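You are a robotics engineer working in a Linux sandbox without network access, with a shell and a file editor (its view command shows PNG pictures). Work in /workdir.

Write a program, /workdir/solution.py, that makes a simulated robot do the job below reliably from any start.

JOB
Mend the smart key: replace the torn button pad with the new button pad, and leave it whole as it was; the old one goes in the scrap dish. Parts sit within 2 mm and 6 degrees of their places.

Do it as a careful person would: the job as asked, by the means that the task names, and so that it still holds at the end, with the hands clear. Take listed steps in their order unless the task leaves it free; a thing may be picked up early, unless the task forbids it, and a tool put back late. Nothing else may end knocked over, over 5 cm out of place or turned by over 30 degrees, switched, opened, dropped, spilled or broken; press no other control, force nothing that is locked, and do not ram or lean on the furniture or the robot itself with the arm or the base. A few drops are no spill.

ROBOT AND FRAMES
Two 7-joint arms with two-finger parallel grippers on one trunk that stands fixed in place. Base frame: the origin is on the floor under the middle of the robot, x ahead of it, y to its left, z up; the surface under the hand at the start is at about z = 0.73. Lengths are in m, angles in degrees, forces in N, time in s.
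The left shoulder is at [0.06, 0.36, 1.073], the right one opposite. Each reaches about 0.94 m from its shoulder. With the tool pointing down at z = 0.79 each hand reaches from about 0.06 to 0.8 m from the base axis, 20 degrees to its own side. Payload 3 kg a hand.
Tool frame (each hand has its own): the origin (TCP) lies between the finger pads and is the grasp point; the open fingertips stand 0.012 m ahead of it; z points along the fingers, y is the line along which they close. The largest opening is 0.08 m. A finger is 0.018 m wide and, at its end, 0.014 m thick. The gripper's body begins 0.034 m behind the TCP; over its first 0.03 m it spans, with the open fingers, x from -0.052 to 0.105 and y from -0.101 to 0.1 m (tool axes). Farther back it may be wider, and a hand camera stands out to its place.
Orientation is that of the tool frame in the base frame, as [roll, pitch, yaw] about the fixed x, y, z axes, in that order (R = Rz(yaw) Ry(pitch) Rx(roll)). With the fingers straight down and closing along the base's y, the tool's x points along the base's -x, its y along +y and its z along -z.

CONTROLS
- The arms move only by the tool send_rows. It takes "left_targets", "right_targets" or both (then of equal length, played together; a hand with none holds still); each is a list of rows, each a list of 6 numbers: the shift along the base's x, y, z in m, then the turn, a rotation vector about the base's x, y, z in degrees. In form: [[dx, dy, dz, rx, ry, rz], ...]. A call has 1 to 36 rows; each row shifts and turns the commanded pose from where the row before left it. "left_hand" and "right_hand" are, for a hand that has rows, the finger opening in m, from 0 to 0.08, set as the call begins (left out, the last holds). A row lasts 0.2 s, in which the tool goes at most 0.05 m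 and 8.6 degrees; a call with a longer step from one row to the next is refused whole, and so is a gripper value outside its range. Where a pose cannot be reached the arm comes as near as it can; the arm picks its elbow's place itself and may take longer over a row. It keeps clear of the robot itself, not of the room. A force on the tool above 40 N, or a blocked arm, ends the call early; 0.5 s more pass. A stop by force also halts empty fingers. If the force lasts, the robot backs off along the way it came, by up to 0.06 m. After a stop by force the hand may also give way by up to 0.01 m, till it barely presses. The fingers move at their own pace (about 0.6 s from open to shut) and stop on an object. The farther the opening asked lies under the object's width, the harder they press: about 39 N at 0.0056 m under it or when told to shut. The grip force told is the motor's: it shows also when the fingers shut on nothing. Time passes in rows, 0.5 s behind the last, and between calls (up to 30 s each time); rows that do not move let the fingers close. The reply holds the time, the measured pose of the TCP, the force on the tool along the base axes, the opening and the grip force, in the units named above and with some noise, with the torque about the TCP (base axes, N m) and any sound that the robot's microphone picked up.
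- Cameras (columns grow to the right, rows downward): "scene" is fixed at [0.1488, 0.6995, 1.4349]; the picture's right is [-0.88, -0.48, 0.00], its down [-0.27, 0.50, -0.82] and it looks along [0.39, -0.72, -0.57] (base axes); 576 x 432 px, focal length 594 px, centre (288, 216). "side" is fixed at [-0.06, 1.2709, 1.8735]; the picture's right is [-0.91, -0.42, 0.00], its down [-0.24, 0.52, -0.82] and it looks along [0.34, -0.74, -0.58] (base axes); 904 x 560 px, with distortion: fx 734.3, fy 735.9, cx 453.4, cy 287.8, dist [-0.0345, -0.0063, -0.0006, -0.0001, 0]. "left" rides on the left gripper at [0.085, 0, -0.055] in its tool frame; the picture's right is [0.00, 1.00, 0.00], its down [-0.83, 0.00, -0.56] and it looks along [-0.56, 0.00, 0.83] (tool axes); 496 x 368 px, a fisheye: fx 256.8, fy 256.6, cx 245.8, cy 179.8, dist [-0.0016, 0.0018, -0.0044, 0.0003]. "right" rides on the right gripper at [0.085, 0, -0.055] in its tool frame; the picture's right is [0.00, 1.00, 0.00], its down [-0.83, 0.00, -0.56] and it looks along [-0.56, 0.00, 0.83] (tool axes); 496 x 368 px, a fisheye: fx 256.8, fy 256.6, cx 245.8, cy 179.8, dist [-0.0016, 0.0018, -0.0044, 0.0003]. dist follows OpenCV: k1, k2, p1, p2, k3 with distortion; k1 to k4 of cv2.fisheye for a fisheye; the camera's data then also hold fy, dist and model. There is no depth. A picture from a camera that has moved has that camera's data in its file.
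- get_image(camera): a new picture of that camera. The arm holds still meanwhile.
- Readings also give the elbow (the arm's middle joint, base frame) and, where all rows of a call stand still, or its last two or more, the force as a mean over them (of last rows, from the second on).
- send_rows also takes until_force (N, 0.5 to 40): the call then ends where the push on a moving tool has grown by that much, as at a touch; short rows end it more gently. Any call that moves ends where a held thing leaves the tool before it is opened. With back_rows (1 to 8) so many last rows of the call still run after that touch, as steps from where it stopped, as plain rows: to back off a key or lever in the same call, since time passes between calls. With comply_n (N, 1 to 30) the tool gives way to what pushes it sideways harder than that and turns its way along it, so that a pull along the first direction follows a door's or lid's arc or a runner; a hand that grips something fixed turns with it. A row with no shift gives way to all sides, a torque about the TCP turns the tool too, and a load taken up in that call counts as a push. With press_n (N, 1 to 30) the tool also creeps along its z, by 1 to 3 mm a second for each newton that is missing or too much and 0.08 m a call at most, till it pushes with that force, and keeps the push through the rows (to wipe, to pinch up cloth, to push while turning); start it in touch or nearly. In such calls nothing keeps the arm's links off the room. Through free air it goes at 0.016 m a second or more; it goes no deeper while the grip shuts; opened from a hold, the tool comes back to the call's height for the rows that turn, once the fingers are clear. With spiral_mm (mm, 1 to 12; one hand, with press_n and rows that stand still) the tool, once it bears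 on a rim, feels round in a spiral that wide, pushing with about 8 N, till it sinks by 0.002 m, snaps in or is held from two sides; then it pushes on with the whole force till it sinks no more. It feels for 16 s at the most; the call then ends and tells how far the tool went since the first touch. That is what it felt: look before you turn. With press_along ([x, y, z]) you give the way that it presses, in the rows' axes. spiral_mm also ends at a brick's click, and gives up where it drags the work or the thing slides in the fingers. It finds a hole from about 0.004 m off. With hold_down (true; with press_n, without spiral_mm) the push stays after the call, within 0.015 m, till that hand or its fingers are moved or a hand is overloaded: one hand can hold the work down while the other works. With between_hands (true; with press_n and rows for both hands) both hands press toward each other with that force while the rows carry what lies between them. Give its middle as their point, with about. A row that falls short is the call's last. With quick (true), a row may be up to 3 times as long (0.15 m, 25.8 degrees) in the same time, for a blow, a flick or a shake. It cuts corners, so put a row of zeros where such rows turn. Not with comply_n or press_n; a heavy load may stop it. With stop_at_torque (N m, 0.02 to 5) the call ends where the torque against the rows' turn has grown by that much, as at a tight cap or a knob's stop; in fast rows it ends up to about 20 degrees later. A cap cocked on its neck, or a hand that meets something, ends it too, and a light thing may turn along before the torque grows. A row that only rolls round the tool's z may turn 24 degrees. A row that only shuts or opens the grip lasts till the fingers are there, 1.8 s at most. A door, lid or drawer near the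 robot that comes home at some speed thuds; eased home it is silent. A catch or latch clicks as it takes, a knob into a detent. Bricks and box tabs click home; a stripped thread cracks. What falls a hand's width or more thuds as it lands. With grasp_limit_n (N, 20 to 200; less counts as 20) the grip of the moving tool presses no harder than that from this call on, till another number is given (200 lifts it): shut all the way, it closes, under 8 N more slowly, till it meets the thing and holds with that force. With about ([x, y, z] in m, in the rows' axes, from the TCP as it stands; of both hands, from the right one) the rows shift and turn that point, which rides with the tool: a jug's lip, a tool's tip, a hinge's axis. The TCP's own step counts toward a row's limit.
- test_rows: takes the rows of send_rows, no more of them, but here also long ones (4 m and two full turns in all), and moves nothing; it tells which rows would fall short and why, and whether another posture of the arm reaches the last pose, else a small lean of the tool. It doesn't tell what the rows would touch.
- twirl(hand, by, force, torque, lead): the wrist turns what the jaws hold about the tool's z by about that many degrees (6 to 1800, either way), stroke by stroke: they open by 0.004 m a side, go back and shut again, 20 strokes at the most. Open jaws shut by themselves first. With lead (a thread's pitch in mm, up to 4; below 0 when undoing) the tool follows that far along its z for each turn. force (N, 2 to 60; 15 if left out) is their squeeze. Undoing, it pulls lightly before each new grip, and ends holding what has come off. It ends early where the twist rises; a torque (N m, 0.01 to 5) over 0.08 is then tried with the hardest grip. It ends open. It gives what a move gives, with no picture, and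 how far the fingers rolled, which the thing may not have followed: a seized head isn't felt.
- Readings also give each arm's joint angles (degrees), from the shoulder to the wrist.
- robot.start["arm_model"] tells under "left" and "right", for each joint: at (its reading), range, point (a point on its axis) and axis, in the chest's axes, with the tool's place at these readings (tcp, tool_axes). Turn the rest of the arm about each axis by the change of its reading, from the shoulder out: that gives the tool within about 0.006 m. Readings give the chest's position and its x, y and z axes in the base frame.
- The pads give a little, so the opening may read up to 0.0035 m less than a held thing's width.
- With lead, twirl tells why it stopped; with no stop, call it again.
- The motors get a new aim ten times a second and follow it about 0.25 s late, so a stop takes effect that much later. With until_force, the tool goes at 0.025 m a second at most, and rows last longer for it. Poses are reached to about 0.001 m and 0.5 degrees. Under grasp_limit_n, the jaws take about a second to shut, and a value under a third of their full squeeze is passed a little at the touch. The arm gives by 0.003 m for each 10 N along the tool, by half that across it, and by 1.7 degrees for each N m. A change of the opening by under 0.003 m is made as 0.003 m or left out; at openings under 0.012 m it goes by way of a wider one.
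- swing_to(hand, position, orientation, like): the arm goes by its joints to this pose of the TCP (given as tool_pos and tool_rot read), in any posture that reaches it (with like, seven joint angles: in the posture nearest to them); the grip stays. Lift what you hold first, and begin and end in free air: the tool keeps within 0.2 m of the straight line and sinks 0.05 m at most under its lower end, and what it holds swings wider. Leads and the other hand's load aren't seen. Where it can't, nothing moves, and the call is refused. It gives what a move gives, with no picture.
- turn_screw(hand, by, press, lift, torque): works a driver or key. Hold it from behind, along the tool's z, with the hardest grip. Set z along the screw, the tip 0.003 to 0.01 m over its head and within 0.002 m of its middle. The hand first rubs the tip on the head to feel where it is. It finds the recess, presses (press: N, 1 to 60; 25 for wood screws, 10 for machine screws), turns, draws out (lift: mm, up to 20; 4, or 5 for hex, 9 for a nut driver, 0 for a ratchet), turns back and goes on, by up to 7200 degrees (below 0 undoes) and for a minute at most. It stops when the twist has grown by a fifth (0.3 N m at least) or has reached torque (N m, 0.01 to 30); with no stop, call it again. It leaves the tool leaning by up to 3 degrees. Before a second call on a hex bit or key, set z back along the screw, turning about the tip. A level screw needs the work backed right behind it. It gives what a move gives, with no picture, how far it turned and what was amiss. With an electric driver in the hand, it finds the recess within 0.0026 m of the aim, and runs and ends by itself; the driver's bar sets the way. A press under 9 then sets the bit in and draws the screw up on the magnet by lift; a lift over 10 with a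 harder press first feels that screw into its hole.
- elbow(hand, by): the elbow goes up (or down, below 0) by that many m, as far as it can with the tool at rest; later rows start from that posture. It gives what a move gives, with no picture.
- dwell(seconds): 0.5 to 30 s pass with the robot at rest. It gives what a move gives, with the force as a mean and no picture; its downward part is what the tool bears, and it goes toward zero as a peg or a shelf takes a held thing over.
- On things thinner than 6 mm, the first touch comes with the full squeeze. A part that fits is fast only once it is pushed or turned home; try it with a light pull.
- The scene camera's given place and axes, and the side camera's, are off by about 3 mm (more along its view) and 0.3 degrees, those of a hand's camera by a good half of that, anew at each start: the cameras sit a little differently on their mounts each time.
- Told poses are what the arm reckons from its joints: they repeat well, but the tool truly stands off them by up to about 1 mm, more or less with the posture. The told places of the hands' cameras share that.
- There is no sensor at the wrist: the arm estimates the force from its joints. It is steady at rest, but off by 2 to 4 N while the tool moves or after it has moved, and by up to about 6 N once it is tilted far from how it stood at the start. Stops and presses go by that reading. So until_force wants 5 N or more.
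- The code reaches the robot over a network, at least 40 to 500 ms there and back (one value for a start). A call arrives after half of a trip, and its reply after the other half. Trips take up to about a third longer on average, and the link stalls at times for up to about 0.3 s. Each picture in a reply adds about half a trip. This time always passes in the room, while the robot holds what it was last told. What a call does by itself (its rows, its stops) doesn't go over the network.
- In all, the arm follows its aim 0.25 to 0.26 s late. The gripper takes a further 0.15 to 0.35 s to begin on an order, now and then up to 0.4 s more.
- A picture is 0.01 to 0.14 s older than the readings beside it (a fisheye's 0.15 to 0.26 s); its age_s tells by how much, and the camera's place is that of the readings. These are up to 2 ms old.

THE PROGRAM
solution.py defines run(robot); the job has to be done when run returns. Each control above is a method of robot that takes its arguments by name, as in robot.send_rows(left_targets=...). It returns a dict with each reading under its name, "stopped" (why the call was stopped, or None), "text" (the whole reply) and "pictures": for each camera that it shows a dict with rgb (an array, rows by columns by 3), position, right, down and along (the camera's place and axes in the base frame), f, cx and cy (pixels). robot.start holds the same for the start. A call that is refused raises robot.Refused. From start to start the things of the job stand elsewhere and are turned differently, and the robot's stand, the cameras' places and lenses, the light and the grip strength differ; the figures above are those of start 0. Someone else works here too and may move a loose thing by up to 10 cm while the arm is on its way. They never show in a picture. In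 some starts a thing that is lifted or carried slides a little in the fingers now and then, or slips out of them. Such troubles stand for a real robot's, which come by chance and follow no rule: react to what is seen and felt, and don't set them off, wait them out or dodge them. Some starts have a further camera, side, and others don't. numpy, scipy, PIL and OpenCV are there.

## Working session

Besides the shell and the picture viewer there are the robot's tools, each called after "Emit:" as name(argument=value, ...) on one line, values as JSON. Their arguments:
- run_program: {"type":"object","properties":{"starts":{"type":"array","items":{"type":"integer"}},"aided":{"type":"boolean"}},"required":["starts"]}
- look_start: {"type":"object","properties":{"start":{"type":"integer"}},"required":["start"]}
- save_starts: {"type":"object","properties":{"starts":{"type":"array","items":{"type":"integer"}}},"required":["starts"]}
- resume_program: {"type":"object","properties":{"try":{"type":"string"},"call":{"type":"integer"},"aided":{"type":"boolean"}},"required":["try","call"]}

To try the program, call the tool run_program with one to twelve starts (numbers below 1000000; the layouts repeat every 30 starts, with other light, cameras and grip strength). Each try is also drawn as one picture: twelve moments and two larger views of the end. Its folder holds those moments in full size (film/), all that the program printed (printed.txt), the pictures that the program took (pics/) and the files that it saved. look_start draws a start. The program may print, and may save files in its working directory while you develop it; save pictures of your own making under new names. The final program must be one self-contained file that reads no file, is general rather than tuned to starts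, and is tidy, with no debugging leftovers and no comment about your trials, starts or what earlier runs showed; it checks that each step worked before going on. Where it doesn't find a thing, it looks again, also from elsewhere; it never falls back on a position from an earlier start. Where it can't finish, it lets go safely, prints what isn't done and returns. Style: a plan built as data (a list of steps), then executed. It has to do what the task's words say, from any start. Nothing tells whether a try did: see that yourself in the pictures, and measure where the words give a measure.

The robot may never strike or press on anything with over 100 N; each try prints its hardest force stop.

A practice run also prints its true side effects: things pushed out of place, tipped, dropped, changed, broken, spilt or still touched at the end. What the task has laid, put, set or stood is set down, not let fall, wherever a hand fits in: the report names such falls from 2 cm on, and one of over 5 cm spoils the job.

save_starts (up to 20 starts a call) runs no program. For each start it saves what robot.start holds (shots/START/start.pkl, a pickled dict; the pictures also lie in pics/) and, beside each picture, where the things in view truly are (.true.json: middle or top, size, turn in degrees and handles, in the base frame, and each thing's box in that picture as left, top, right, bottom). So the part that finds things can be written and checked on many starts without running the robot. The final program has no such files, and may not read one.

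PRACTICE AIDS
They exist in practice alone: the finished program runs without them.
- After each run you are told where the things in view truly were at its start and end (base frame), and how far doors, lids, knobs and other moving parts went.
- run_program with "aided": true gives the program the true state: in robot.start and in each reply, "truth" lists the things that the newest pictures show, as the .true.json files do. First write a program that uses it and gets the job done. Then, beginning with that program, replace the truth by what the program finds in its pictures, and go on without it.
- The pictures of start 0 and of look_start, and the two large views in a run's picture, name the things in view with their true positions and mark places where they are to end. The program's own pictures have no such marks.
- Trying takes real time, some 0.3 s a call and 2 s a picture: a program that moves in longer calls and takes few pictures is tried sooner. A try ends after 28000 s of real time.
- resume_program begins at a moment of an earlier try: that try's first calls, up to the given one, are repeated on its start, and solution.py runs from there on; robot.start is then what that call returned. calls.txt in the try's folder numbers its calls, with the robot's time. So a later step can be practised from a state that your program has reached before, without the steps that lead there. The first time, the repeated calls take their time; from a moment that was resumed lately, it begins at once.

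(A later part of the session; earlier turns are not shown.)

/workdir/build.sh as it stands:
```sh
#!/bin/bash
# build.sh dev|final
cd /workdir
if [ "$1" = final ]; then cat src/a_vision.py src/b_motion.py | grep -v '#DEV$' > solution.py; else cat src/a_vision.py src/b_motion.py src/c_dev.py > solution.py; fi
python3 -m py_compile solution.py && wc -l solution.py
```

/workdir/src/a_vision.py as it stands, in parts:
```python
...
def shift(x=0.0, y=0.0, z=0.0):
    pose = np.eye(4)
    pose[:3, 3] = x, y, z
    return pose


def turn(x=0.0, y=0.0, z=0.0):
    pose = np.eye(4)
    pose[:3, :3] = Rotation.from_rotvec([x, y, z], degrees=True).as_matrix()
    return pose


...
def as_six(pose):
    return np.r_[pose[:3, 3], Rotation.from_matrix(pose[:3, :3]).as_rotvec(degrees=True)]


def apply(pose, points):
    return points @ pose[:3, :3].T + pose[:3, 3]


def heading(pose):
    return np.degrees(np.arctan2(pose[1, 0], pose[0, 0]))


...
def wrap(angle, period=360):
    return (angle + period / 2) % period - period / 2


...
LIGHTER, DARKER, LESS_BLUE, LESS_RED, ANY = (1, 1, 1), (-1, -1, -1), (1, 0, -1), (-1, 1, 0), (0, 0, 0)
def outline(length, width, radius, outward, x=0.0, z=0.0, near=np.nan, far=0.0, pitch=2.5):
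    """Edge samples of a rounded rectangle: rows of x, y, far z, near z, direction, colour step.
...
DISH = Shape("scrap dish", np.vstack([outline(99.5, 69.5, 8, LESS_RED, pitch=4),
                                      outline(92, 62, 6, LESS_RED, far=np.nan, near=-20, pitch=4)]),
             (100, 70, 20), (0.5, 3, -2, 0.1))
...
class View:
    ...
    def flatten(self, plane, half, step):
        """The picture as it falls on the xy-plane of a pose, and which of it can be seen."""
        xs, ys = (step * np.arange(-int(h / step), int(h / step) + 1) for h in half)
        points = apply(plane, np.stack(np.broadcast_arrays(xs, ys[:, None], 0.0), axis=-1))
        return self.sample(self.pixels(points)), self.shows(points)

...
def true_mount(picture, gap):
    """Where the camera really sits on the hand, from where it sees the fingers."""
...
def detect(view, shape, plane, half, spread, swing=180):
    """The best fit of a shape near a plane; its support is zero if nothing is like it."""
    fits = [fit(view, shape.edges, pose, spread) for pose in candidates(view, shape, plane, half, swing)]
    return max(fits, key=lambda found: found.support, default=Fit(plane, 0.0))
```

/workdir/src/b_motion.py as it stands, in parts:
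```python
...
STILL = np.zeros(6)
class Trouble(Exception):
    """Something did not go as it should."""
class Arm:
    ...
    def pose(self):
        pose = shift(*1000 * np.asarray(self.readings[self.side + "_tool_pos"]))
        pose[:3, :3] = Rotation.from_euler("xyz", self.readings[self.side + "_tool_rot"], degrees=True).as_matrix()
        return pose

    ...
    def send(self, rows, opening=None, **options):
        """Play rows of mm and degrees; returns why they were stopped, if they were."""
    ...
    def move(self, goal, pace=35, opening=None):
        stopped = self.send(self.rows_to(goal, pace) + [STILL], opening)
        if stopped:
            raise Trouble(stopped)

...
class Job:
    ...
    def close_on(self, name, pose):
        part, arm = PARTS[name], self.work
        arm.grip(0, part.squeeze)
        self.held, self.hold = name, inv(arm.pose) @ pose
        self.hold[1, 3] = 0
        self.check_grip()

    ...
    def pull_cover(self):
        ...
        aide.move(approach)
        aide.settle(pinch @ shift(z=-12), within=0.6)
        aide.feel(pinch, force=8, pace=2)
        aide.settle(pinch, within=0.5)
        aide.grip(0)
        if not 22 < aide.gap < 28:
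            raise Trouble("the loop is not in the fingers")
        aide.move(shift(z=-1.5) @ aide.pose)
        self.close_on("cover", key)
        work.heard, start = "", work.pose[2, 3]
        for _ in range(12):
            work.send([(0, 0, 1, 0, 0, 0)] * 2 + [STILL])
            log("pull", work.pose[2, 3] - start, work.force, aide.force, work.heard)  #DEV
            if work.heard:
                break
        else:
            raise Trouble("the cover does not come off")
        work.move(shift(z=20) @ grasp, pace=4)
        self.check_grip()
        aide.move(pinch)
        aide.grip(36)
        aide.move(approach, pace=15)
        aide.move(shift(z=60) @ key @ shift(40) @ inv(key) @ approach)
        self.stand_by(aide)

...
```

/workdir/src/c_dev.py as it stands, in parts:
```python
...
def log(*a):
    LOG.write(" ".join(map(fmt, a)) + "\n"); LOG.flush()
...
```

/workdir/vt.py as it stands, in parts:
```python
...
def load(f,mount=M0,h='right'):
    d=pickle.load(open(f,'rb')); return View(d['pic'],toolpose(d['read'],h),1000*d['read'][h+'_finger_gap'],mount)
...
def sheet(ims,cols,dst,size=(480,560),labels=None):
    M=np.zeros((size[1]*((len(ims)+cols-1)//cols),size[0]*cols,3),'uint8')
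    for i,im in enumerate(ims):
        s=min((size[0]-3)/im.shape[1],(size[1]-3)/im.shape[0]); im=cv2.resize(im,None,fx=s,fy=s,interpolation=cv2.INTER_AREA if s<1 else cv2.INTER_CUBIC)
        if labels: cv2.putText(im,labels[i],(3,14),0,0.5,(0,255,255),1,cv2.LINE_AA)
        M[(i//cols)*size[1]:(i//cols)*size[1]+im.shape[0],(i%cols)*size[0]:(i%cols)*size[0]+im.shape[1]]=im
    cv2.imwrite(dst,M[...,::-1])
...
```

```bash
cd /workdir && cat vt.py && cat col.py && cat mont.py && python3 -c "
import json
t=json.load(open('shots/1/pics/000_scene.true.json'))
print(json.dumps(t)[:2500])"
```

```text
import sys,pickle,time,numpy as np,cv2,importlib.util
from scipy.spatial.transform import Rotation
exec(open('/workdir/src/a_vision.py').read())
np.set_printoptions(precision=2,suppress=True,linewidth=170)
def toolpose(r,h):
    T=shift(*1000*np.array(r[h+'_tool_pos'])); T[:3,:3]=Rotation.from_euler('xyz',r[h+'_tool_rot'],degrees=True).as_matrix(); return T
M0=shift(85.61,-0.3,-57.06)@turn(0.01,0.04,-0.1)@turn(y=-34.27)@turn(z=90)
def load(f,mount=M0,h='right'):
    d=pickle.load(open(f,'rb')); return View(d['pic'],toolpose(d['read'],h),1000*d['read'][h+'_finger_gap'],mount)
def draw(view,items,sc=3,box=None,gamma=0.7,on_hand=False):
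    im=cv2.resize((255*(view.rgb/255)**gamma).astype('uint8'),None,fx=sc,fy=sc,interpolation=cv2.INTER_CUBIC)
    allp=[]
    for edges,pose in items:
        P,F,A,t=view.find_edges(edges,pose,1.5,on_hand)
        if not len(P): continue
        at=view.pixels(apply(pose,P)); m=np.abs(((at-F)*A).sum(1)); allp.append(at)
        for a,tt,mm in zip(at,t,m):
            cv2.circle(im,tuple(np.round(((a+.5)*sc-.5)*8).astype(int)),10,(0,255,0) if tt>.5 and mm<.8 else (255,255,0) if tt>.2 and mm<.8 else (255,0,0),-1,cv2.LINE_AA,3)
    if box is None and allp:
        a=np.vstack(allp); box=np.r_[np.maximum(a.min(0)-18,0),a.max(0)+18].astype(int)
    return im if box is None else im[box[1]*sc:box[3]*sc,box[0]*sc:box[2]*sc]
def sheet(ims,cols,dst,size=(480,560),labels=None):
    M=np.zeros((size[1]*((len(ims)+cols-1)//cols),size[0]*cols,3),'uint8')
    for i,im in enumerate(ims):
        s=min((size[0]-3)/im.shape[1],(size[1]-3)/im.shape[0]); im=cv2.resize(im,None,fx=s,fy=s,interpolation=cv2.INTER_AREA if s<1 else cv2.INTER_CUBIC)
        if labels: cv2.putText(im,labels[i],(3,14),0,0.5,(0,255,255),1,cv2.LINE_AA)
        M[(i//cols)*size[1]:(i//cols)*size[1]+im.shape[0],(i%cols)*size[0]:(i%cols)*size[0]+im.shape[1]]=im
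    cv2.imwrite(dst,M[...,::-1])
def show(P): return np.r_[P[:3,3],heading(P),as_six(inv(level(P))@P)[3:5]]
import json,glob,pickle,numpy as np,geo,cv2
def truth(s):
    T={}
    for f in glob.glob(f'shots/{s}/pics/*.true.json'):
        d=json.load(open(f))
        for t in (d if isinstance(d,list) else d.get('things',d)): T[t['name']]=t
    return T
if __name__=='__main__':
  for s in range(30):
    T=truth(s); st=pickle.load(open(f'shots/{s}/start.pkl','rb')); K=np.array(T['smart key cover']['centre'])
    for c in ('right','left'):
        p=st['pictures'][c]; out=[]
        def at(X):
            uv=geo.project(p,np.array(X)); u,v=np.round(uv).astype(int)
            if not(20<u<476 and 5<v<235): return '      -      '
            m=np.median(p['rgb'][v-2:v+3,u-2:u+3].reshape(-1,3),0)+4
            return '%3d %+.2f %+.2f'%(m.mean(),np.log(m[0]/m[1]),np.log(m[2]/m[1]))
        P=T['new button pad']; a=np.radians(P['yaw'])
        m=np.median(p['rgb'][358:366,200:300].reshape(-1,3),0)+4
        print('%2d'%s,c[0],'pad',at(np.array(P['centre'])+[.0085*np.cos(a),.0085*np.sin(a),.003]),'| dish',at(np.array(T['scrap dish']['centre'])-[0,0,.006]),'| cov',at(K+[0,0,.008]),'| mat',at(K+[0,.16,-.031]),'| bench',at(K+[0,.085,-.033]),'| body %3d %+.2f %+.2f'%(m.mean(),np.log(m[0]/m[1]),np.log(m[2]/m[1])))
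import sys,pickle,numpy as np
from PIL import Image, ImageDraw
def load(f):
    if f.endswith('.pkl'): return Image.fromarray(pickle.load(open(f,'rb'))['pic']['rgb'])
    return Image.open(f).convert('RGB')
def mont(files,dst,cols=2,sc=1.5,box=None,gamma=1):
    ims=[]
    for f in files:
        im=load(f)
        if box: im=im.crop(box)
        if gamma!=1: im=Image.fromarray((255*(np.asarray(im)/255.)**gamma).astype('uint8'))
        im=im.resize((int(im.width*sc),int(im.height*sc)),Image.BICUBIC)
        ImageDraw.Draw(im).text((4,4),'/'.join(f.split('/')[-3:]),fill=(255,255,0))
        ims.append(im)
    w=max(i.width for i in ims); h=max(i.height for i in ims)
    M=Image.new('RGB',(w*cols,h*((len(ims)+cols-1)//cols)))
    for i,im in enumerate(ims): M.paste(im,((i%cols)*w,(i//cols)*h))
    M.save(dst)
if __name__=='__main__':
    import argparse
    p=argparse.ArgumentParser(); p.add_argument('dst'); p.add_argument('files',nargs='+'); p.add_argument('-c',type=int,default=2); p.add_argument('-s',type=float,default=1.5); p.add_argument('-b'); p.add_argument('-g',type=float,default=1)
    a=p.parse_args()
    mont(a.files,a.dst,a.c,a.s,tuple(map(int,a.b.split(','))) if a.b else None,a.g)
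{"time_s": 0.0, "things": [{"name": "new button pad", "centre": [0.38, 0.006, 0.747], "size": [0.056, 0.028, 0.006], "yaw": -115.0, "tilt": 0, "foot_top_z": [0.744, 0.75], "box": [294, 217, 322, 237]}, {"name": "smart key cover", "centre": [0.465, -0.01, 0.763], "size": [0.084, 0.042, 0.016], "yaw": -90.0, "tilt": 0, "foot_top_z": [0.755, 0.771], "box": [277, 245, 319, 269]}, {"name": "scrap", "top": [0.552, -0.033, 0.734], "size": [0.094, 0.064], "yaw": -82.0}, {"name": "polishing cloth", "centre": [0.507, 0.353, 0.755], "corners": [[0.444, 0.466, 0.733], [0.518, 0.255, 0.733], [0.544, 0.265, 0.757], [0.567, 0.438, 0.746]], "top_z": 0.804, "own_corners": [[0.464, 0.328, 0.748], [0.518, 0.255, 0.733], [0.56, 0.352, 0.733], [0.444, 0.466, 0.733]], "lies_open": 0.22, "box": [430, 271, 547, 329]}, {"name": "open plastic bag", "centre": [0.8, -0.195, 0.789], "corners": [[0.775, -0.15, 0.843], [0.775, -0.24, 0.843], [0.825, -0.24, 0.743], [0.825, -0.15, 0.843]], "top_z": 0.843, "box": [123, 394, 204, 432]}, {"name": "smart key leaflet", "centre": [0.793, 0.108, 0.863], "size": [0.42, 0.193, 0.265], "yaw": -90.0, "tilt": 0, "foot_top_z": [0.73, 0.995], "box": [201, 374, 524, 432]}, {"name": "small plastic bag", "centre": [0.808, -0.302, 0.744], "corners": [[0.757, -0.332, 0.743], [0.857, -0.341, 0.746], [0.863, -0.271, 0.745], [0.763, -0.263, 0.743]], "top_z": 0.747, "box": [87, 398, 136, 432]}, {"name": "small plastic bag", "centre": [0.813, -0.385, 0.744], "corners": [[0.763, -0.353, 0.743], [0.768, -0.423, 0.743], [0.867, -0.416, 0.746], [0.863, -0.346, 0.745]], "top_z": 0.747, "box": [39, 399, 86, 432]}, {"name": "yellow screwdriver", "centre": [0.795, -0.507, 0.75], "size": [0.125, 0.016, 0.016], "yaw": 92.0, "tilt": 0, "foot_top_z": [0.742, 0.758], "box": [0, 410, 27, 413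]}, {"name": "blue screwdriver", "centre": [0.836, -0.505, 0.749], "size": [0.15, 0.014, 0.014], "yaw": 98.0, "tilt": 0, "foot_top_z": [0.742, 0.756]}, {"name": "scrap dish", "centre": [0.552, -0.033, 0.74], "size": [0.1, 0.07, 0.02], "yaw": -82.0, "tilt": 0, "foot_top_z": [0.73, 0.75], "box": [256, 282, 310, 321]}, {"name": "work board", "centre": [0.938, -0.372, 0.736], "size": [0.46, 0.35, 0.012], "yaw": 89.0, "tilt": 0, "foot_top_z": [0.73, 0.742], "box": [0, 391, 210, 432]}, {"name": "smart key shell", "centre": [0.465, -0.003, 0.757], "size": [0.097, 0.042, 0.01], "yaw": -90.0, "tilt": 0, "foot_top_z": [0.752, 0.762], "box": [277, 253, 325, 270]}]}
```

```bash
cd /workdir && python3 - <<'E'
import re
p='src/b_motion.py'; s=open(p).read()
old=s[s.index('        self.close_on("cover", key)\n'):s.index('        work.move(shift(z=20) @ grasp, pace=4)')]
new='''        work.heard = ""
        self.close_on("cover", key)
        start = work.pose[2, 3]
        for _ in range(8):
            work.send([(0, 0, 1, 0, 0, 0)] * 3 + [STILL])
            log("pull", work.pose[2, 3] - start, work.force, aide.force, work.heard)  #DEV
            if work.heard:
                break
        else:
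            raise Trouble("the cover does not come off")
'''
s=s.replace(old,new); open(p,'w').write(s)
E
./build.sh dev
```

```text
856 solution.py
```

Emit:
run_program(starts=[1,2,3], aided=true)

```text
start 1: the program ran to its end; ended at 247 s after 166 calls; force stops 0; side effects: none; picture: runs/017_start1/film.png
truly, at the start (base frame, m): new button pad middle [0.38, 0.006, 0.747], turned -115.0 degrees; smart key cover middle [0.465, -0.01, 0.763], turned -90.0 degrees; scrap top [0.552, -0.033, 0.734], turned -82.0 degrees; polishing cloth middle [0.507, 0.353, 0.755], its own corners [[0.464, 0.328, 0.748], [0.518, 0.255, 0.733], [0.56, 0.352, 0.733], [0.444, 0.466, 0.733]], 22% lying open; open plastic bag middle [0.8, -0.195, 0.789]; smart key leaflet middle [0.793, 0.108, 0.863], turned -90.0 degrees; small plastic bag middle [0.808, -0.302, 0.744]; small plastic bag middle [0.813, -0.385, 0.744]; yellow screwdriver middle [0.795, -0.507, 0.75], turned 92.0 degrees; blue screwdriver middle [0.836, -0.505, 0.749], turned 98.0 degrees; scrap dish middle [0.552, -0.033, 0.74], turned -82.0 degrees; work board middle [0.938, -0.372, 0.736], turned 89.0 degrees; smart key shell middle [0.465, -0.003, 0.757], turned -90.0 degrees
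truly, at the end (base frame, m): new button pad middle [0.465, -0.009, 0.755], turned -90.0 degrees; smart key cover middle [0.465, -0.01, 0.763], turned -90.0 degrees; torn button pad middle [0.557, -0.032, 0.737], turned -172.0 degrees; scrap top [0.553, -0.032, 0.734], turned -82.0 degrees; smart key shell middle [0.465, -0.003, 0.757], turned -90.0 degrees; pad rest middle [0.38, 0.007, 0.738], turned -115.0 degrees; scrap dish middle [0.553, -0.032, 0.74], turned -82.0 degrees; care kit case middle [0.45, 0.645, 0.744], turned -90.0 degrees; polishing cloth middle [0.507, 0.353, 0.755], its own corners [[0.464, 0.328, 0.748], [0.518, 0.255, 0.733], [0.56, 0.352, 0.733], [0.444, 0.466, 0.733]], 22% lying open; smart key leaflet middle [0.793, 0.108, 0.863], turned -90.0 degrees; open plastic bag middle [0.8, -0.195, 0.789]
done

start 2: the program ran to its end; ended at 281 s after 171 calls; force stops 0; side effects: none; picture: runs/017_start2/film.png
truly, at the start (base frame, m): new button pad middle [0.496, -0.033, 0.747], turned -103.0 degrees; smart key cover middle [0.615, -0.01, 0.763], turned -90.0 degrees; scrap top [0.72, -0.034, 0.734], turned -105.0 degrees; polishing cloth middle [0.657, 0.353, 0.755], its own corners [[0.614, 0.328, 0.748], [0.668, 0.255, 0.733], [0.71, 0.352, 0.733], [0.594, 0.466, 0.733]], 22% lying open; pad rest middle [0.496, -0.033, 0.738], turned -103.0 degrees; smart key shell middle [0.615, -0.003, 0.757], turned -90.0 degrees; scrap dish middle [0.72, -0.034, 0.74], turned -105.0 degrees
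truly, at the end (base frame, m): new button pad middle [0.616, -0.009, 0.755], turned -90.0 degrees; smart key cover middle [0.616, -0.009, 0.763], turned -90.0 degrees; torn button pad middle [0.716, -0.03, 0.743], turned 165.0 degrees; scrap top [0.721, -0.033, 0.734], turned -105.0 degrees; smart key shell middle [0.616, -0.003, 0.757], turned -90.0 degrees; scrap dish middle [0.721, -0.033, 0.74], turned -105.0 degrees; pad rest middle [0.496, -0.033, 0.738], turned -103.0 degrees; care kit case middle [0.6, 0.645, 0.744], turned -90.0 degrees; smart key leaflet middle [0.952, 0.133, 0.863], turned -89.0 degrees; polishing cloth middle [0.657, 0.353, 0.755], its own corners [[0.614, 0.328, 0.748], [0.668, 0.255, 0.733], [0.71, 0.352, 0.733], [0.594, 0.466, 0.733]], 22% lying open; open plastic bag middle [0.95, -0.195, 0.789]
done

start 3: the program ran to its end; ended at 183 s after 104 calls; force stops 0; side effects: sk scrap is still touched; picture: runs/017_start3/film.png
truly, at the start (base frame, m): new button pad middle [0.326, 0.05, 0.747], turned -119.0 degrees; smart key cover middle [0.465, 0.09, 0.763], turned -90.0 degrees; scrap top [0.592, 0.126, 0.734], turned 142.0 degrees; polishing cloth middle [0.507, 0.453, 0.755], its own corners [[0.463, 0.428, 0.748], [0.518, 0.355, 0.733], [0.56, 0.452, 0.733], [0.444, 0.566, 0.733]], 22% lying open; open plastic bag middle [0.8, -0.095, 0.789]; smart key leaflet middle [0.805, 0.279, 0.863], turned -91.0 degrees; smart key shell middle [0.465, 0.097, 0.757], turned -90.0 degrees; scrap dish middle [0.592, 0.126, 0.74], turned 142.0 degrees; small plastic bag middle [0.808, -0.202, 0.744]; small plastic bag middle [0.813, -0.285, 0.744]
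truly, at the end (base frame, m): new button pad middle [0.326, 0.051, 0.747], turned -118.0 degrees; smart key circuit board middle [0.426, 0.247, 0.735], turned -90.0 degrees; cell carrier middle [0.426, 0.247, 0.736], turned -90.0 degrees; large coin cell middle [0.426, 0.233, 0.739], turned -90.0 degrees; smart key cover middle [0.341, 0.242, 0.74], turned -90.0 degrees; torn button pad middle [0.329, 0.05, 0.757], turned -119.0 degrees; scrap top [0.327, 0.052, 0.754], turned -119.0 degrees; scrap dish middle [0.327, 0.052, 0.76], turned -119.0 degrees; pad rest middle [0.326, 0.05, 0.738], turned -119.0 degrees; smart key shell middle [0.465, 0.097, 0.757], turned -91.0 degrees; polishing cloth middle [0.507, 0.453, 0.755], its own corners [[0.463, 0.428, 0.748], [0.518, 0.355, 0.733], [0.56, 0.452, 0.733], [0.444, 0.566, 0.733]], 22% lying open; care kit case middle [0.45, 0.745, 0.744], turned -90.0 degrees
not done: seat the new pad the fingers do not get down beside the new pad
```

```bash
cd /workdir && sed -n '/== put the torn/,$p' runs/017_start3/log.txt | cut -c1-230
```

```text
== put the torn pad in the scrap dish
      #65 r n2 [425.8, 297.4, 818.9] F [0.40 -0.40 1.00] g 40.3/0  
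      #66 r n20 [588.9, 126.2, 818.1] F [1.50 -1.60 0.80] g 40.3/0  
   #67 pic right t117 torn pad[466, 90, 755, -90, 0]
dish [589.1, 127.6, 748.8, 142.1, -0.0, 0.4]@0.87
      #68 r n20 [464.0, 141.2, 818.7] F [1.70 -1.30 2.30] g 40.3/0  
      #69 r n2 [463.5, 140.4, 795.9] F [1.40 -1.10 0.60] g 40.3/0  
   #70 pic right t125
inspect shell [464.7, 90.5, 761.3, 89.9, -0.0, 0.3]@0.96
inside torn pad [464.7, 90.2, 758.7, 90.1, -0.1, 0.2]@0.99 [-0.3, -0.0, 1.0, 0.2, -0.1, 0.2]
      #71 r n3 [464.9, 90.9, 796.6] F [1.80 -1.20 1.40] g 35.1/0  
      #72 r n2 [464.9, 89.7, 781.6] F [0.80 -0.90 2.00] g 35.1/0  
      #73 r n2 [464.4, 90.8, 773.2] F [0.80 -0.10 0.60] g 35.1/0  
      #74 r n2 [465.0, 89.8, 773.3] F [1.30 -1.30 0.20] g 35.1/0  
      #75 r n6 [463.9, 90.4, 767.8] F [1.70 -2.00 2.50] g 35.1/0  
bite torn pad 3.36 [-0.79, 0.23]
      #76 r n8 [463.8, 90.4, 767.8] F [1.80 -1.90 2.60] g 26.5/16  
      #77 r n5 [464.0, 90.5, 783.6] F [0.90 -1.00 1.10] g 26.5/16  
      #78 r n20 [589.0, 126.7, 783.5] F [1.20 -1.40 1.10] g 26.5/16  
      #79 r n2 [589.5, 127.1, 776.3] F [1.70 -2.40 0.80] g 26.5/16  
   #80 pic right t143 torn pad[591, 126, 764, 142, 0]
dish [589.3, 128.4, 748.7, 141.9, 0.0, 0.3]@0.66
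      #81 r n3 [589.6, 126.9, 783.2] F [-0.80 -2.20 0.40] g 26.5/16  
      #82 r n2 [589.2, 128.0, 783.2] F [-0.10 -0.80 1.20] g 26.5/16  
      #83 r n3 [589.3, 127.5, 760.6] F [1.20 -1.60 1.50] g 26.5/16  
      #84 r n17 [589.7, 128.2, 749.5] F [0.50 -1.90 4.10] g 26.5/16 TOUCH 
      #85 r n5 [589.2, 126.7, 749.6] F [0.90 -1.50 0.60] g 35.1/0  
      #86 r n5 [589.5, 127.4, 794.3] F [2.20 -2.00 -0.80] g 35.1/0  
   #87 pic right t160 torn pad[589, 125, 782, 142, 0] scrap dish[592, 126, 785, 142, 0]
scrapped [607.6, 119.1, 739.5, -74.2, -0.1, 0.5]@0.34
== seat the new pad
      #88 r n2 [589.4, 127.3, 796.4] F [0.70 -1.20 -0.30] g 35.1/0  
      #89 r n20 [464.0, 140.0, 796.7] F [-0.10 -1.70 0.70] g 35.1/0  
   #90 pic right t166 torn pad[467, 140, 784, -90, 1] scrap dish[465, 141, 787, -91, 1]
inspect empty shell [464.1, 90.8, 761.6, 89.2, 0.0, 0.1]@0.66
      #91 r n6 [349.6, 94.0, 796.6] F [1.90 -1.10 1.50] g 35.1/0  
      #92 r n2 [349.2, 93.8, 786.6] F [1.90 -2.10 0.20] g 35.1/0  
   #93 pic right t170 torn pad[352, 93, 774, -119, 1] scrap dish[351, 95, 777, -119, 1]
close new pad [325.5, 50.1, 750.1, 61.2, 0.1, 0.1]@0.65
      #94 r n2 [349.8, 94.3, 794.3] F [-0.70 -1.20 1.40] g 35.1/0  
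      #95 r n3 [325.0, 50.1, 794.4] F [0.70 -3.30 0.20] g 35.1/0  
      #96 r n2 [325.4, 50.4, 772.9] F [-0.40 -0.20 1.80] g 35.1/0  
      #97 r n2 [325.8, 49.8, 765.9] F [2.10 -2.70 5.80] g 35.1/0  
      #98 r n2 [325.9, 50.0, 765.8] F [2.00 -1.40 5.50] g 35.1/0  
      #99 r n2 [325.9, 50.2, 765.7] F [2.80 -1.40 8.00] g 35.1/0  
      #100 r n2 [326.1, 50.6, 765.7] F [1.00 -1.40 11.00] g 35.1/0  
      #101 r n2 [325.9, 50.9, 765.6] F [1.50 -0.20 14.10] g 35.1/0  
      #102 r n7 [326.0, 50.6, 765.9] F [1.50 -1.70 4.20] g 35.1/0 TOUCH 
bite new pad -3.27 [0.47, 0.51]
   #103 pic right t182 torn pad[329, 50, 757, -119, 0] scrap dish[328, 52, 760, -119, 0]
   #104 pic scene t182
```

View /workdir/runs/017_start3/film.png

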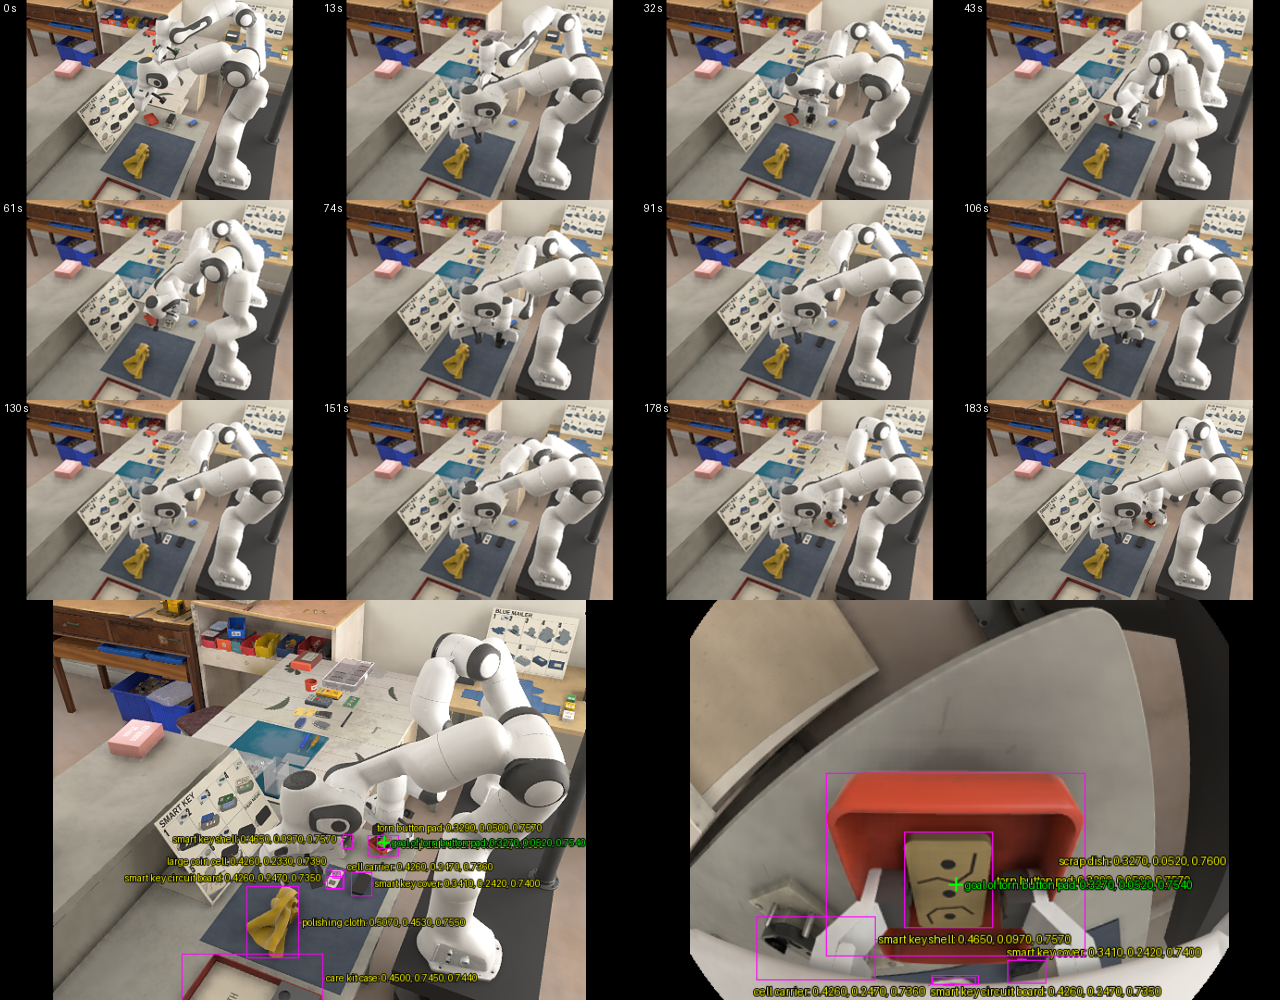

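```bash
cd /workdir && for s in 1 2; do echo START $s; grep -v '^      #' runs/017_start$s/log.txt | cut -c1-210; done
```

```text
START 1
== find the key
   #1 pic right t0 new pad[380, 6, 747, -115, 0] cover[465, -10, 763, -90, 0] scrap dish[552, -33, 740, -82, 0] work board[938, -372, 736, 89, 0] shell[465, -3, 757, -90, 0]
mount right [-0.23, -0.91, 1.47] 0.99
   #2 pic left t0
mount left [-1.0, 0.29, -3.74] 0.57
   #4 pic left t2
mount left [0.54, 1.41, -4.95] 0.88
   #9 pic right t10 pad rest[380, 6, 738, -115, 0]
   #11 pic right t12
key [467.6, -10.2, 771.0, -81.2, 0.0, -0.0]@0.57 [464.0, -10.2, 770.9, -89.2, -0.0, 0.0]@0.97
== find the key's loop
   #14 pic right t16
loop [465.1, -9.7, 770.6, 89.8, -0.2, 0.3]@0.73 [0.47 0.06]
== find the new pad, the dish and room on the mat
wide new pad [379.9, 6.0, 748.4, 64.6, 0.3, 0.3]@0.97
wide scrap dish [553.1, -34.5, 745.1, 98.9, -0.9, -1.8]@0.83
spots [414.5, 146.5, 731.6, 89.8, 0.0, 0.0] [328.5, 146.7, 731.6, 89.8, 0.0, 0.0]
== pull the cover off
   #17 pic right t22
close key [465.2, -9.7, 771.1, 89.9, -0.3, 0.1]@0.91
pull 3.30 [-0.7, -0.3, -0.7] [-1.9, 2.6, 5.8] pop
== lay the cover on the mat
   #50 pic right t78 cover[328, 142, 740, -91, 0]
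close cover [328.6, 141.9, 747.8, 88.5, -0.2, -0.5]@0.86
== lay the board with its cell on the mat
   #53 pic right t81 circuit board[465, -10, 761, -90, 0] cell carrier[465, -10, 763, -90, 0] large coin cell[465, -24, 765, -90, 0]
inspect shell [465.6, -10.0, 762.1, 89.4, -0.0, 0.1]@0.87
inside board [465.4, -10.2, 762.7, 89.4, -0.1, -0.1]@0.99 [-0.1, 0.2, 0.0, -0.0, -0.1, -0.1]
bite board 6.27 [-0.51, 0.55]
   #67 pic right t104 circuit board[414, 146, 735, -90, 0] cell carrier[415, 146, 736, -90, 0] large coin cell[415, 132, 739, -90, 0]
close board [414.6, 146.5, 736.1, 90.2, -0.0, 0.1]@1.00
== put the torn pad in the scrap dish
   #70 pic right t109 torn pad[465, -10, 755, -90, 0]
dish [557.0, -32.1, 745.0, 97.8, 0.4, 0.1]@0.82
   #73 pic right t114
inspect shell [464.9, -10.4, 762.2, 90.0, -0.1, 0.2]@0.85
inside torn pad [464.9, -10.7, 759.0, 89.7, 0.1, 0.2]@0.99 [-0.3, -0.0, 0.5, -0.3, 0.1, 0.2]
bite torn pad 2.71 [-0.01, 0.0]
   #82 pic right t129 torn pad[557, -32, 759, -172, 0]
dish [550.9, -33.0, 749.6, 97.6, 0.2, 0.1]@0.83
   #89 pic right t139 torn pad[557, -32, 737, -172, 0]
scrapped [557.1, -31.8, 740.3, 7.4, -0.1, -0.1]@0.98
== seat the new pad
   #92 pic right t143
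inspect empty shell [464.8, -10.4, 762.3, 89.8, -0.0, 0.0]@0.93
   #95 pic right t146
close new pad [380.4, 6.5, 750.3, 64.7, -0.2, 0.5]@0.97
bite new pad 3.56 [-0.28, -0.32]
   #109 pic right t164 new pad[465, -10, 764, -90, 1]
hold new pad firm [0.06, -0.01, 0.1, 0.0, -0.2, -0.08] 0.97 loose [-0.25, -0.03, 0.36, 0.02, -0.11, -0.1] 0.98
insert new pad (0, 0) [-0.18, 0.08] [0.88, -0.38, -0.14, 0.03, 0.15, 0.02]
   #119 pic right t177 new pad[465, -9, 755, -90, 0]
inspect shell [465.1, -9.6, 762.2, 89.9, -0.0, 0.1]@0.89
inside new pad [464.7, -9.4, 758.9, 89.9, 0.1, -0.0]@0.98 [0.3, 0.3, 0.2, -0.1, 0.1, -0.0]
== seat the board with its cell
   #122 pic right t180
close board [414.6, 146.5, 736.1, 90.2, -0.1, -0.0]@0.99
bite board 4.25 [-0.28, 0.35]
   #133 pic right t197 circuit board[465, -9, 772, -90, 0] cell carrier[465, -9, 774, -90, 0] large coin cell[465, -23, 776, -90, 0]
hold board firm [0.14, 0.02, -0.02, 0.0, -0.13, 0.11] 0.88 loose [0.29, 0.01, -0.16, 0.01, -0.26, 0.12] 0.90
insert board (0, 0) [0.02, -0.16] [-0.18, -0.14, -0.32, -0.24, -0.15, -0.15]
   #140 pic right t207 circuit board[465, -10, 761, -90, 0] cell carrier[465, -10, 763, -90, 0] large coin cell[465, -24, 765, -90, 0]
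inspect shell [465.1, -9.7, 762.0, 89.9, -0.0, 0.2]@0.90
inside board [464.9, -10.0, 762.5, 89.8, -0.1, -0.1]@1.00 [-0.3, 0.2, 0.0, -0.2, -0.1, -0.1]
== snap the cover on
   #143 pic right t210
close cover [328.5, 141.9, 747.7, 88.6, -0.0, -0.2]@0.79
bite cover 13.21 [-0.78, 0.61]
   #153 pic right t228 cover[465, -9, 775, -90, 0]
hold cover firm [0.78, 0.02, 0.04, 0.02, 0.13, -0.01] 0.89 loose [0.71, 0.0, 0.12, 0.09, 0.21, -0.01] 0.89
insert cover (0, 0) [0.06, 0.21] [0.47, -0.49, 1.0, -0.01, 0.33, -0.27]
press -0.20 [-0.5, -0.9, 5.6] 
press -1.40 [1.3, 0.5, 7.3] snap
press 8.40 [-0.1, -0.9, 12.1] snap
   #165 pic right t245 cover[465, -10, 763, -90, 0]
close key [465.6, -9.9, 770.8, 89.7, -0.1, 0.0]@0.93
== take the hands away
START 2
== find the key
   #1 pic right t0 new pad[496, -33, 747, -103, 0] cover[615, -10, 763, -90, 0] pad rest[496, -33, 738, -103, 0] shell[615, -3, 757, -90, 0] scrap dish[720, -34, 740, -105, 0]
mount right [1.27, 1.28, -1.76] 0.98
   #2 pic left t0
mount left [-1.23, -0.19, 0.72] 0.96
   #6 pic right t8
   #8 pic right t10
key [613.0, -11.0, 771.0, -89.3, -0.0, 0.0]@0.75 [613.4, -9.6, 770.9, -90.3, -0.0, 0.0]@0.93
== find the key's loop
   #11 pic right t15
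loop [615.1, -9.4, 770.4, 89.9, -0.7, 0.2]@0.98 [0.67 0.06]
== find the new pad, the dish and room on the mat
wide new pad [495.9, -34.3, 748.8, 77.3, -0.0, 0.1]@0.97
wide scrap dish [717.4, -36.5, 749.8, 75.2, 0.9, -0.6]@0.92
spots [550.4, 146.7, 731.4, 89.9, 0.0, 0.0] [464.4, 146.9, 731.4, 89.9, 0.0, 0.0]
== pull the cover off
   #14 pic right t21
close key [615.1, -9.5, 770.5, 90.0, -0.2, 0.1]@0.93
pull 1.40 [0.5, -0.2, -5.8] [-3.4, -1.7, 6.5] 
pull 6.40 [-0.2, 0.6, 0.9] [-2.6, 0.5, 5.8] pop
== lay the cover on the mat
   #47 pic right t82 cover[464, 142, 740, -90, 0]
close cover [464.3, 142.5, 747.6, 89.6, -0.2, -0.5]@0.90
== lay the board with its cell on the mat
   #50 pic right t86 circuit board[615, -10, 761, -90, 0] cell carrier[615, -9, 763, -90, 0] large coin cell[615, -23, 765, -90, 0]
inspect shell [615.2, -9.0, 762.0, 90.0, -0.0, 0.0]@0.90
inside board [615.2, -9.0, 762.5, 89.8, -0.2, -0.2]@1.00 [0.0, 0.0, -0.0, -0.1, -0.2, -0.2]
bite board 5.94 [0.77, -0.41]
   #67 pic right t115 circuit board[550, 145, 735, -90, 0] cell carrier[550, 146, 736, -90, 0] large coin cell[550, 132, 739, -90, 0]
close board [550.3, 145.6, 735.8, 89.8, 0.2, -0.3]@1.00
== put the torn pad in the scrap dish
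   #70 pic right t121 torn pad[615, -10, 755, -90, 0]
dish [717.8, -30.9, 751.6, 74.9, -0.0, -0.1]@0.74
   #73 pic right t127
inspect shell [615.5, -9.1, 761.6, 90.1, -0.0, 0.2]@0.97
inside torn pad [615.4, -9.4, 758.6, 90.0, 0.2, 0.4]@1.00 [-0.3, 0.1, 0.6, -0.1, 0.2, 0.4]
bite torn pad 3.14 [0.18, -0.24]
   #85 pic right t146 torn pad[717, -31, 767, 165, 0]
dish [719.1, -33.4, 748.9, 74.8, 0.2, -0.1]@0.79
   #92 pic right t158 torn pad[716, -30, 743, 165, 16]
scrapped [718.1, -31.2, 743.6, -13.6, 0.0, 4.9]@0.48
== seat the new pad
   #95 pic right t164
inspect empty shell [615.5, -9.2, 761.7, 90.0, -0.0, 0.1]@0.97
   #98 pic right t167
close new pad [496.2, -32.8, 750.0, 77.2, -0.1, 0.4]@0.98
bite new pad 3.22 [-0.36, 0.47]
   #109 pic right t184 new pad[616, -10, 764, -90, 0]
hold new pad firm [-0.16, -0.01, 0.1, 0.03, -0.14, -0.29] 0.95 loose [-0.6, -0.03, 0.48, 0.09, 0.04, -0.39] 0.96
insert new pad (0, 0) [0.08, 0.07] [0.06, -0.32, 0.69, -0.04, -0.03, 0.26]
   #120 pic right t199 new pad[616, -9, 755, -90, 0]
inspect shell [615.7, -9.1, 761.7, 90.0, -0.0, 0.3]@0.93
inside new pad [615.7, -8.9, 758.5, 90.2, -0.0, 0.3]@0.99 [0.2, -0.1, 0.4, 0.2, -0.0, 0.3]
== seat the board with its cell
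   #123 pic right t203
close board [550.3, 145.5, 735.7, 89.7, -0.0, -0.1]@1.00
bite board 4.04 [0.45, 0.37]
   #133 pic right t220 circuit board[617, -10, 771, -90, 0] cell carrier[617, -10, 773, -91, 0] large coin cell[616, -24, 775, -91, 0]
hold board firm [0.39, 0.07, 0.0, -0.04, 0.01, -0.5] 0.89 loose [0.39, 0.08, 0.01, -0.16, 0.01, -0.51] 0.89
insert board (0, 0) [0.12, 0.24] [-0.12, -0.21, 0.24, 0.25, 0.1, 0.1]
   #141 pic right t232 circuit board[616, -10, 761, -89, 0] cell carrier[616, -10, 763, -90, 0] large coin cell[616, -24, 765, -90, 0]
inspect shell [615.7, -9.0, 761.7, 90.0, -0.1, 0.2]@0.96
inside board [615.8, -9.3, 762.3, 90.1, -0.3, -0.4]@0.98 [-0.3, -0.1, 0.1, 0.1, -0.3, -0.4]
== snap the cover on
   #144 pic right t236
close cover [464.4, 142.8, 747.6, 89.6, 0.0, -0.1]@0.89
bite cover 12.91 [0.01, -0.27]
   #158 pic right t260 cover[616, -10, 776, -90, 0]
hold cover firm [0.32, -0.04, 0.04, -0.04, 0.13, -0.09] 0.94 loose [0.21, -0.03, 0.14, -0.13, 0.23, -0.08] 0.92
insert cover (0, 0) [-0.03, -0.23] [0.47, -0.73, 1.28, 0.29, -0.34, 0.07]
press -0.20 [-2.2, -0.2, 6.0] 
press -1.40 [-3.9, -1.2, 7.7] snap
press 8.68 [-5.3, -2.3, 12.1] snap
   #170 pic right t278 cover[616, -9, 763, -90, 0]
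close key [615.8, -9.1, 770.7, 90.1, 0.0, 0.1]@0.94
== take the hands away
```

```bash
cd /workdir && cat >> vt.py <<'E'
import re
def mount_of(run,side='right'):
    for l in open(run+'/log.txt'):
        m=re.match(r'mount %s \[(.*)\] (.*)'%side,l)
        if m and float(m.group(2))>0.8: break
    f=sorted(__import__('glob').glob(run+'/p[0-9]*.pkl'))
    for g in f:
        d=pickle.load(open(g,'rb'))
        if d['side']==side:
            r=true_mount(d['pic'],1000*d['read'][side+'_finger_gap'])
            if r.support>0.8: return r.pose
def rl(run,n,cache={}):
    if run not in cache: cache[run]=mount_of('runs/'+run)
    return load('runs/%s/p%03d.pkl'%(run,n),cache[run])
E
cat > t11.py <<'E'
from vt import *
C=[('017_start1',70,(552.5,-32.5,-82)),('017_start1',82,(552.5,-32.5,-82)),('017_start2',70,(720,-34,-105)),('017_start2',85,(720,-34,-105)),('017_start3',67,(592,126,142)),('017_start3',80,(592,126,142))]
ims=[]
for run,n,(x,y,a) in C:
    v=rl(run,n); P=shift(x,y,750)@turn(z=a)
    flat,sh=v.flatten(P,(70,55),0.25)
    im=(255*(flat/255)**0.7).astype('uint8').copy()
    for L,W,c in((100,70,(0,255,0)),(94,64,(0,255,255))):
        cv2.rectangle(im,(int(280-L*2),int(220-W*2)),(int(280+L*2),int(220+W*2)),c,1)
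    e=apply(inv(P),v.eye); cv2.putText(im,'eye %s'%e.round(),(5,430),0,.6,(255,255,0),1)
    ims.append(im)
sheet(ims,2,'/tmp/a.png',size=(570,450))
E
python3 t11.py
```

```text
(no output)
```

View /tmp/a.png

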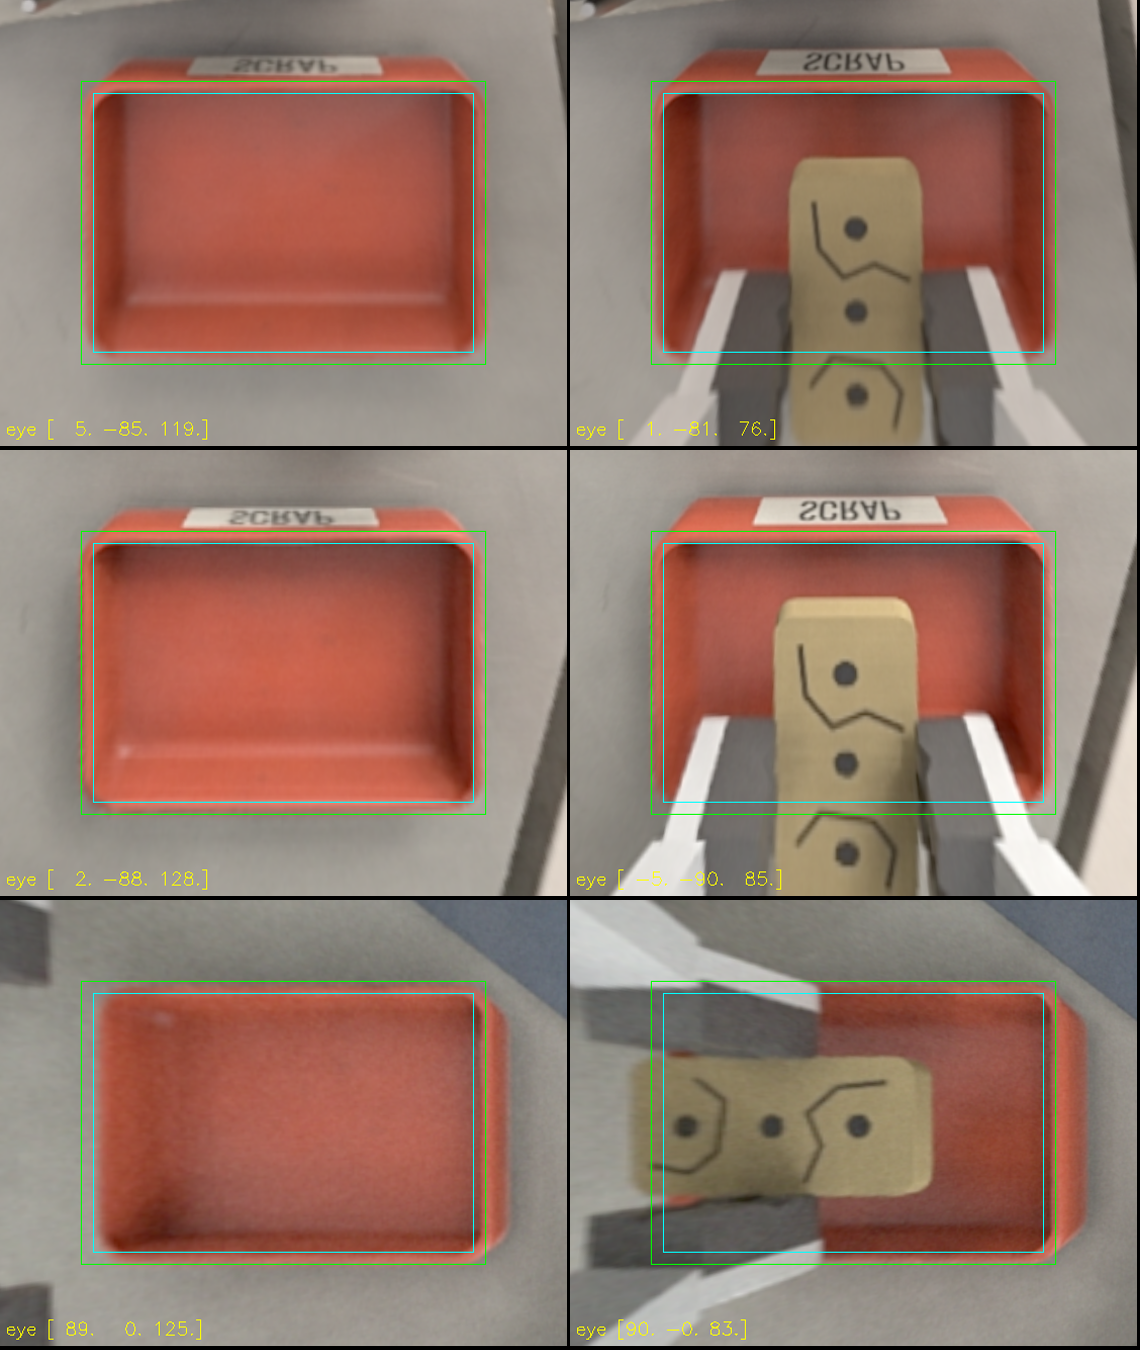

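```bash
cd /workdir && cat > t12.py <<'E'
from vt import *
C=[('017_start1',70,(552.5,-32.5,-82)),('017_start1',9,(552.5,-32.5,-82)),('017_start1',11,(552.5,-32.5,-82)),('017_start1',14,(552.5,-32.5,-82)),('017_start2',70,(720,-34,-105)),('017_start2',8,(720,-34,-105)),('017_start2',11,(720,-34,-105)),('017_start3',67,(592,126,142))]
for L,W,r,near in((97.5,67.5,8,-20),(98,68,9,-19),(97,67,8,-19)):
  D=replace(DISH,edges=outline(L,W,r,LESS_RED,near=near,pitch=3))
  print(L,W,near)
  for run,n,(x,y,a) in C:
    v=rl(run,n); P=shift(x,y,750)@turn(z=a)
    f=detect(v,D,shift(x+20,y-20,750),(100,100),(5,5,0.7,.3,.3,5))
    print('  ',run,n,as_six(inv(P)@f.pose@turn(z=180*(abs(wrap(heading(f.pose)-a))>90))),'%.2f'%f.support,apply(inv(P),v.eye).round())
E
python3 t12.py
```

```text
97.5 67.5 -20
   017_start1 70 [ 1.28  0.05  0.03 -0.05 -0.05 -0.2 ] 0.89 [  5. -85. 119.]
   017_start1 9 [ 1.26 -0.87 -0.73 -0.12  0.05  0.59] 0.82 [ -25. -237.  323.]
   017_start1 11 [ 0.86 -0.6  -0.3  -0.01  0.04 -0.71] 0.86 [ -91. -135.  323.]
   017_start1 14 [-0.64  0.81 -0.25 -0.23 -0.15 -0.01] 0.83 [ -40. -129.  124.]
   017_start2 70 [-0.82  0.41 -0.38 -0.2  -0.06 -0.03] 0.88 [  2. -88. 128.]
   017_start2 8 [-0.31 -0.64 -0.4  -0.2   0.01  0.14] 0.93 [   9. -325.  327.]
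   017_start2 11 [-0.73  1.58 -0.27 -0.41  0.04 -0.21] 0.93 [  14. -155.  128.]
   017_start3 67 [ 1.75 -0.16 -0.81 -0.02 -0.19  0.12] 0.81 [ 89.   0. 125.]
98 68 -19
   017_start1 70 [ 0.6  -0.57  0.72 -0.23  0.02  0.1 ] 0.83 [  5. -85. 119.]
   017_start1 9 [ 1.12 -1.14 -0.75 -0.13  0.05  0.27] 0.80 [ -25. -237.  323.]
   017_start1 11 [ 0.86 -0.61 -0.43 -0.02  0.04 -0.51] 0.87 [ -91. -135.  323.]
   017_start1 14 [-0.43  0.63 -0.39 -0.17 -0.11 -0.13] 0.81 [ -40. -129.  124.]
   017_start2 70 [-0.83  0.4  -0.77 -0.19 -0.04 -0.17] 0.89 [  2. -88. 128.]
   017_start2 8 [-0.25 -1.03 -0.49 -0.18  0.03 -0.06] 0.95 [   9. -325.  327.]
   017_start2 11 [-0.75  1.27 -0.5  -0.25 -0.04 -0.37] 0.92 [  14. -155.  128.]
   017_start3 67 [ 3.96  0.56  0.76 -0.04 -0.05  0.15] 0.79 [ 89.   0. 125.]
97 67 -19
   017_start1 70 [ 1.28 -0.7   0.77  0.12 -0.04 -0.27] 0.89 [  5. -85. 119.]
   017_start1 9 [ 1.14 -1.26 -0.43 -0.08  0.04 -0.06] 0.93 [ -25. -237.  323.]
   017_start1 11 [ 0.63 -0.76  0.05  0.    0.02 -0.89] 0.84 [ -91. -135.  323.]
   017_start1 14 [-0.83 -0.23  0.46 -0.06 -0.13 -0.3 ] 0.83 [ -40. -129.  124.]
   017_start2 70 [-0.79 -0.35  0.36 -0.08 -0.04 -0.18] 0.89 [  2. -88. 128.]
   017_start2 8 [-0.33 -1.5  -0.1  -0.11  0.04 -0.13] 0.97 [   9. -325.  327.]
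   017_start2 11 [-0.63  0.09  0.47 -0.15  0.02 -0.25] 0.95 [  14. -155.  128.]
   017_start3 67 [ 1.55 -0.15 -0.34 -0.01 -0.35  0.18] 0.87 [ 89.   0. 125.]
```

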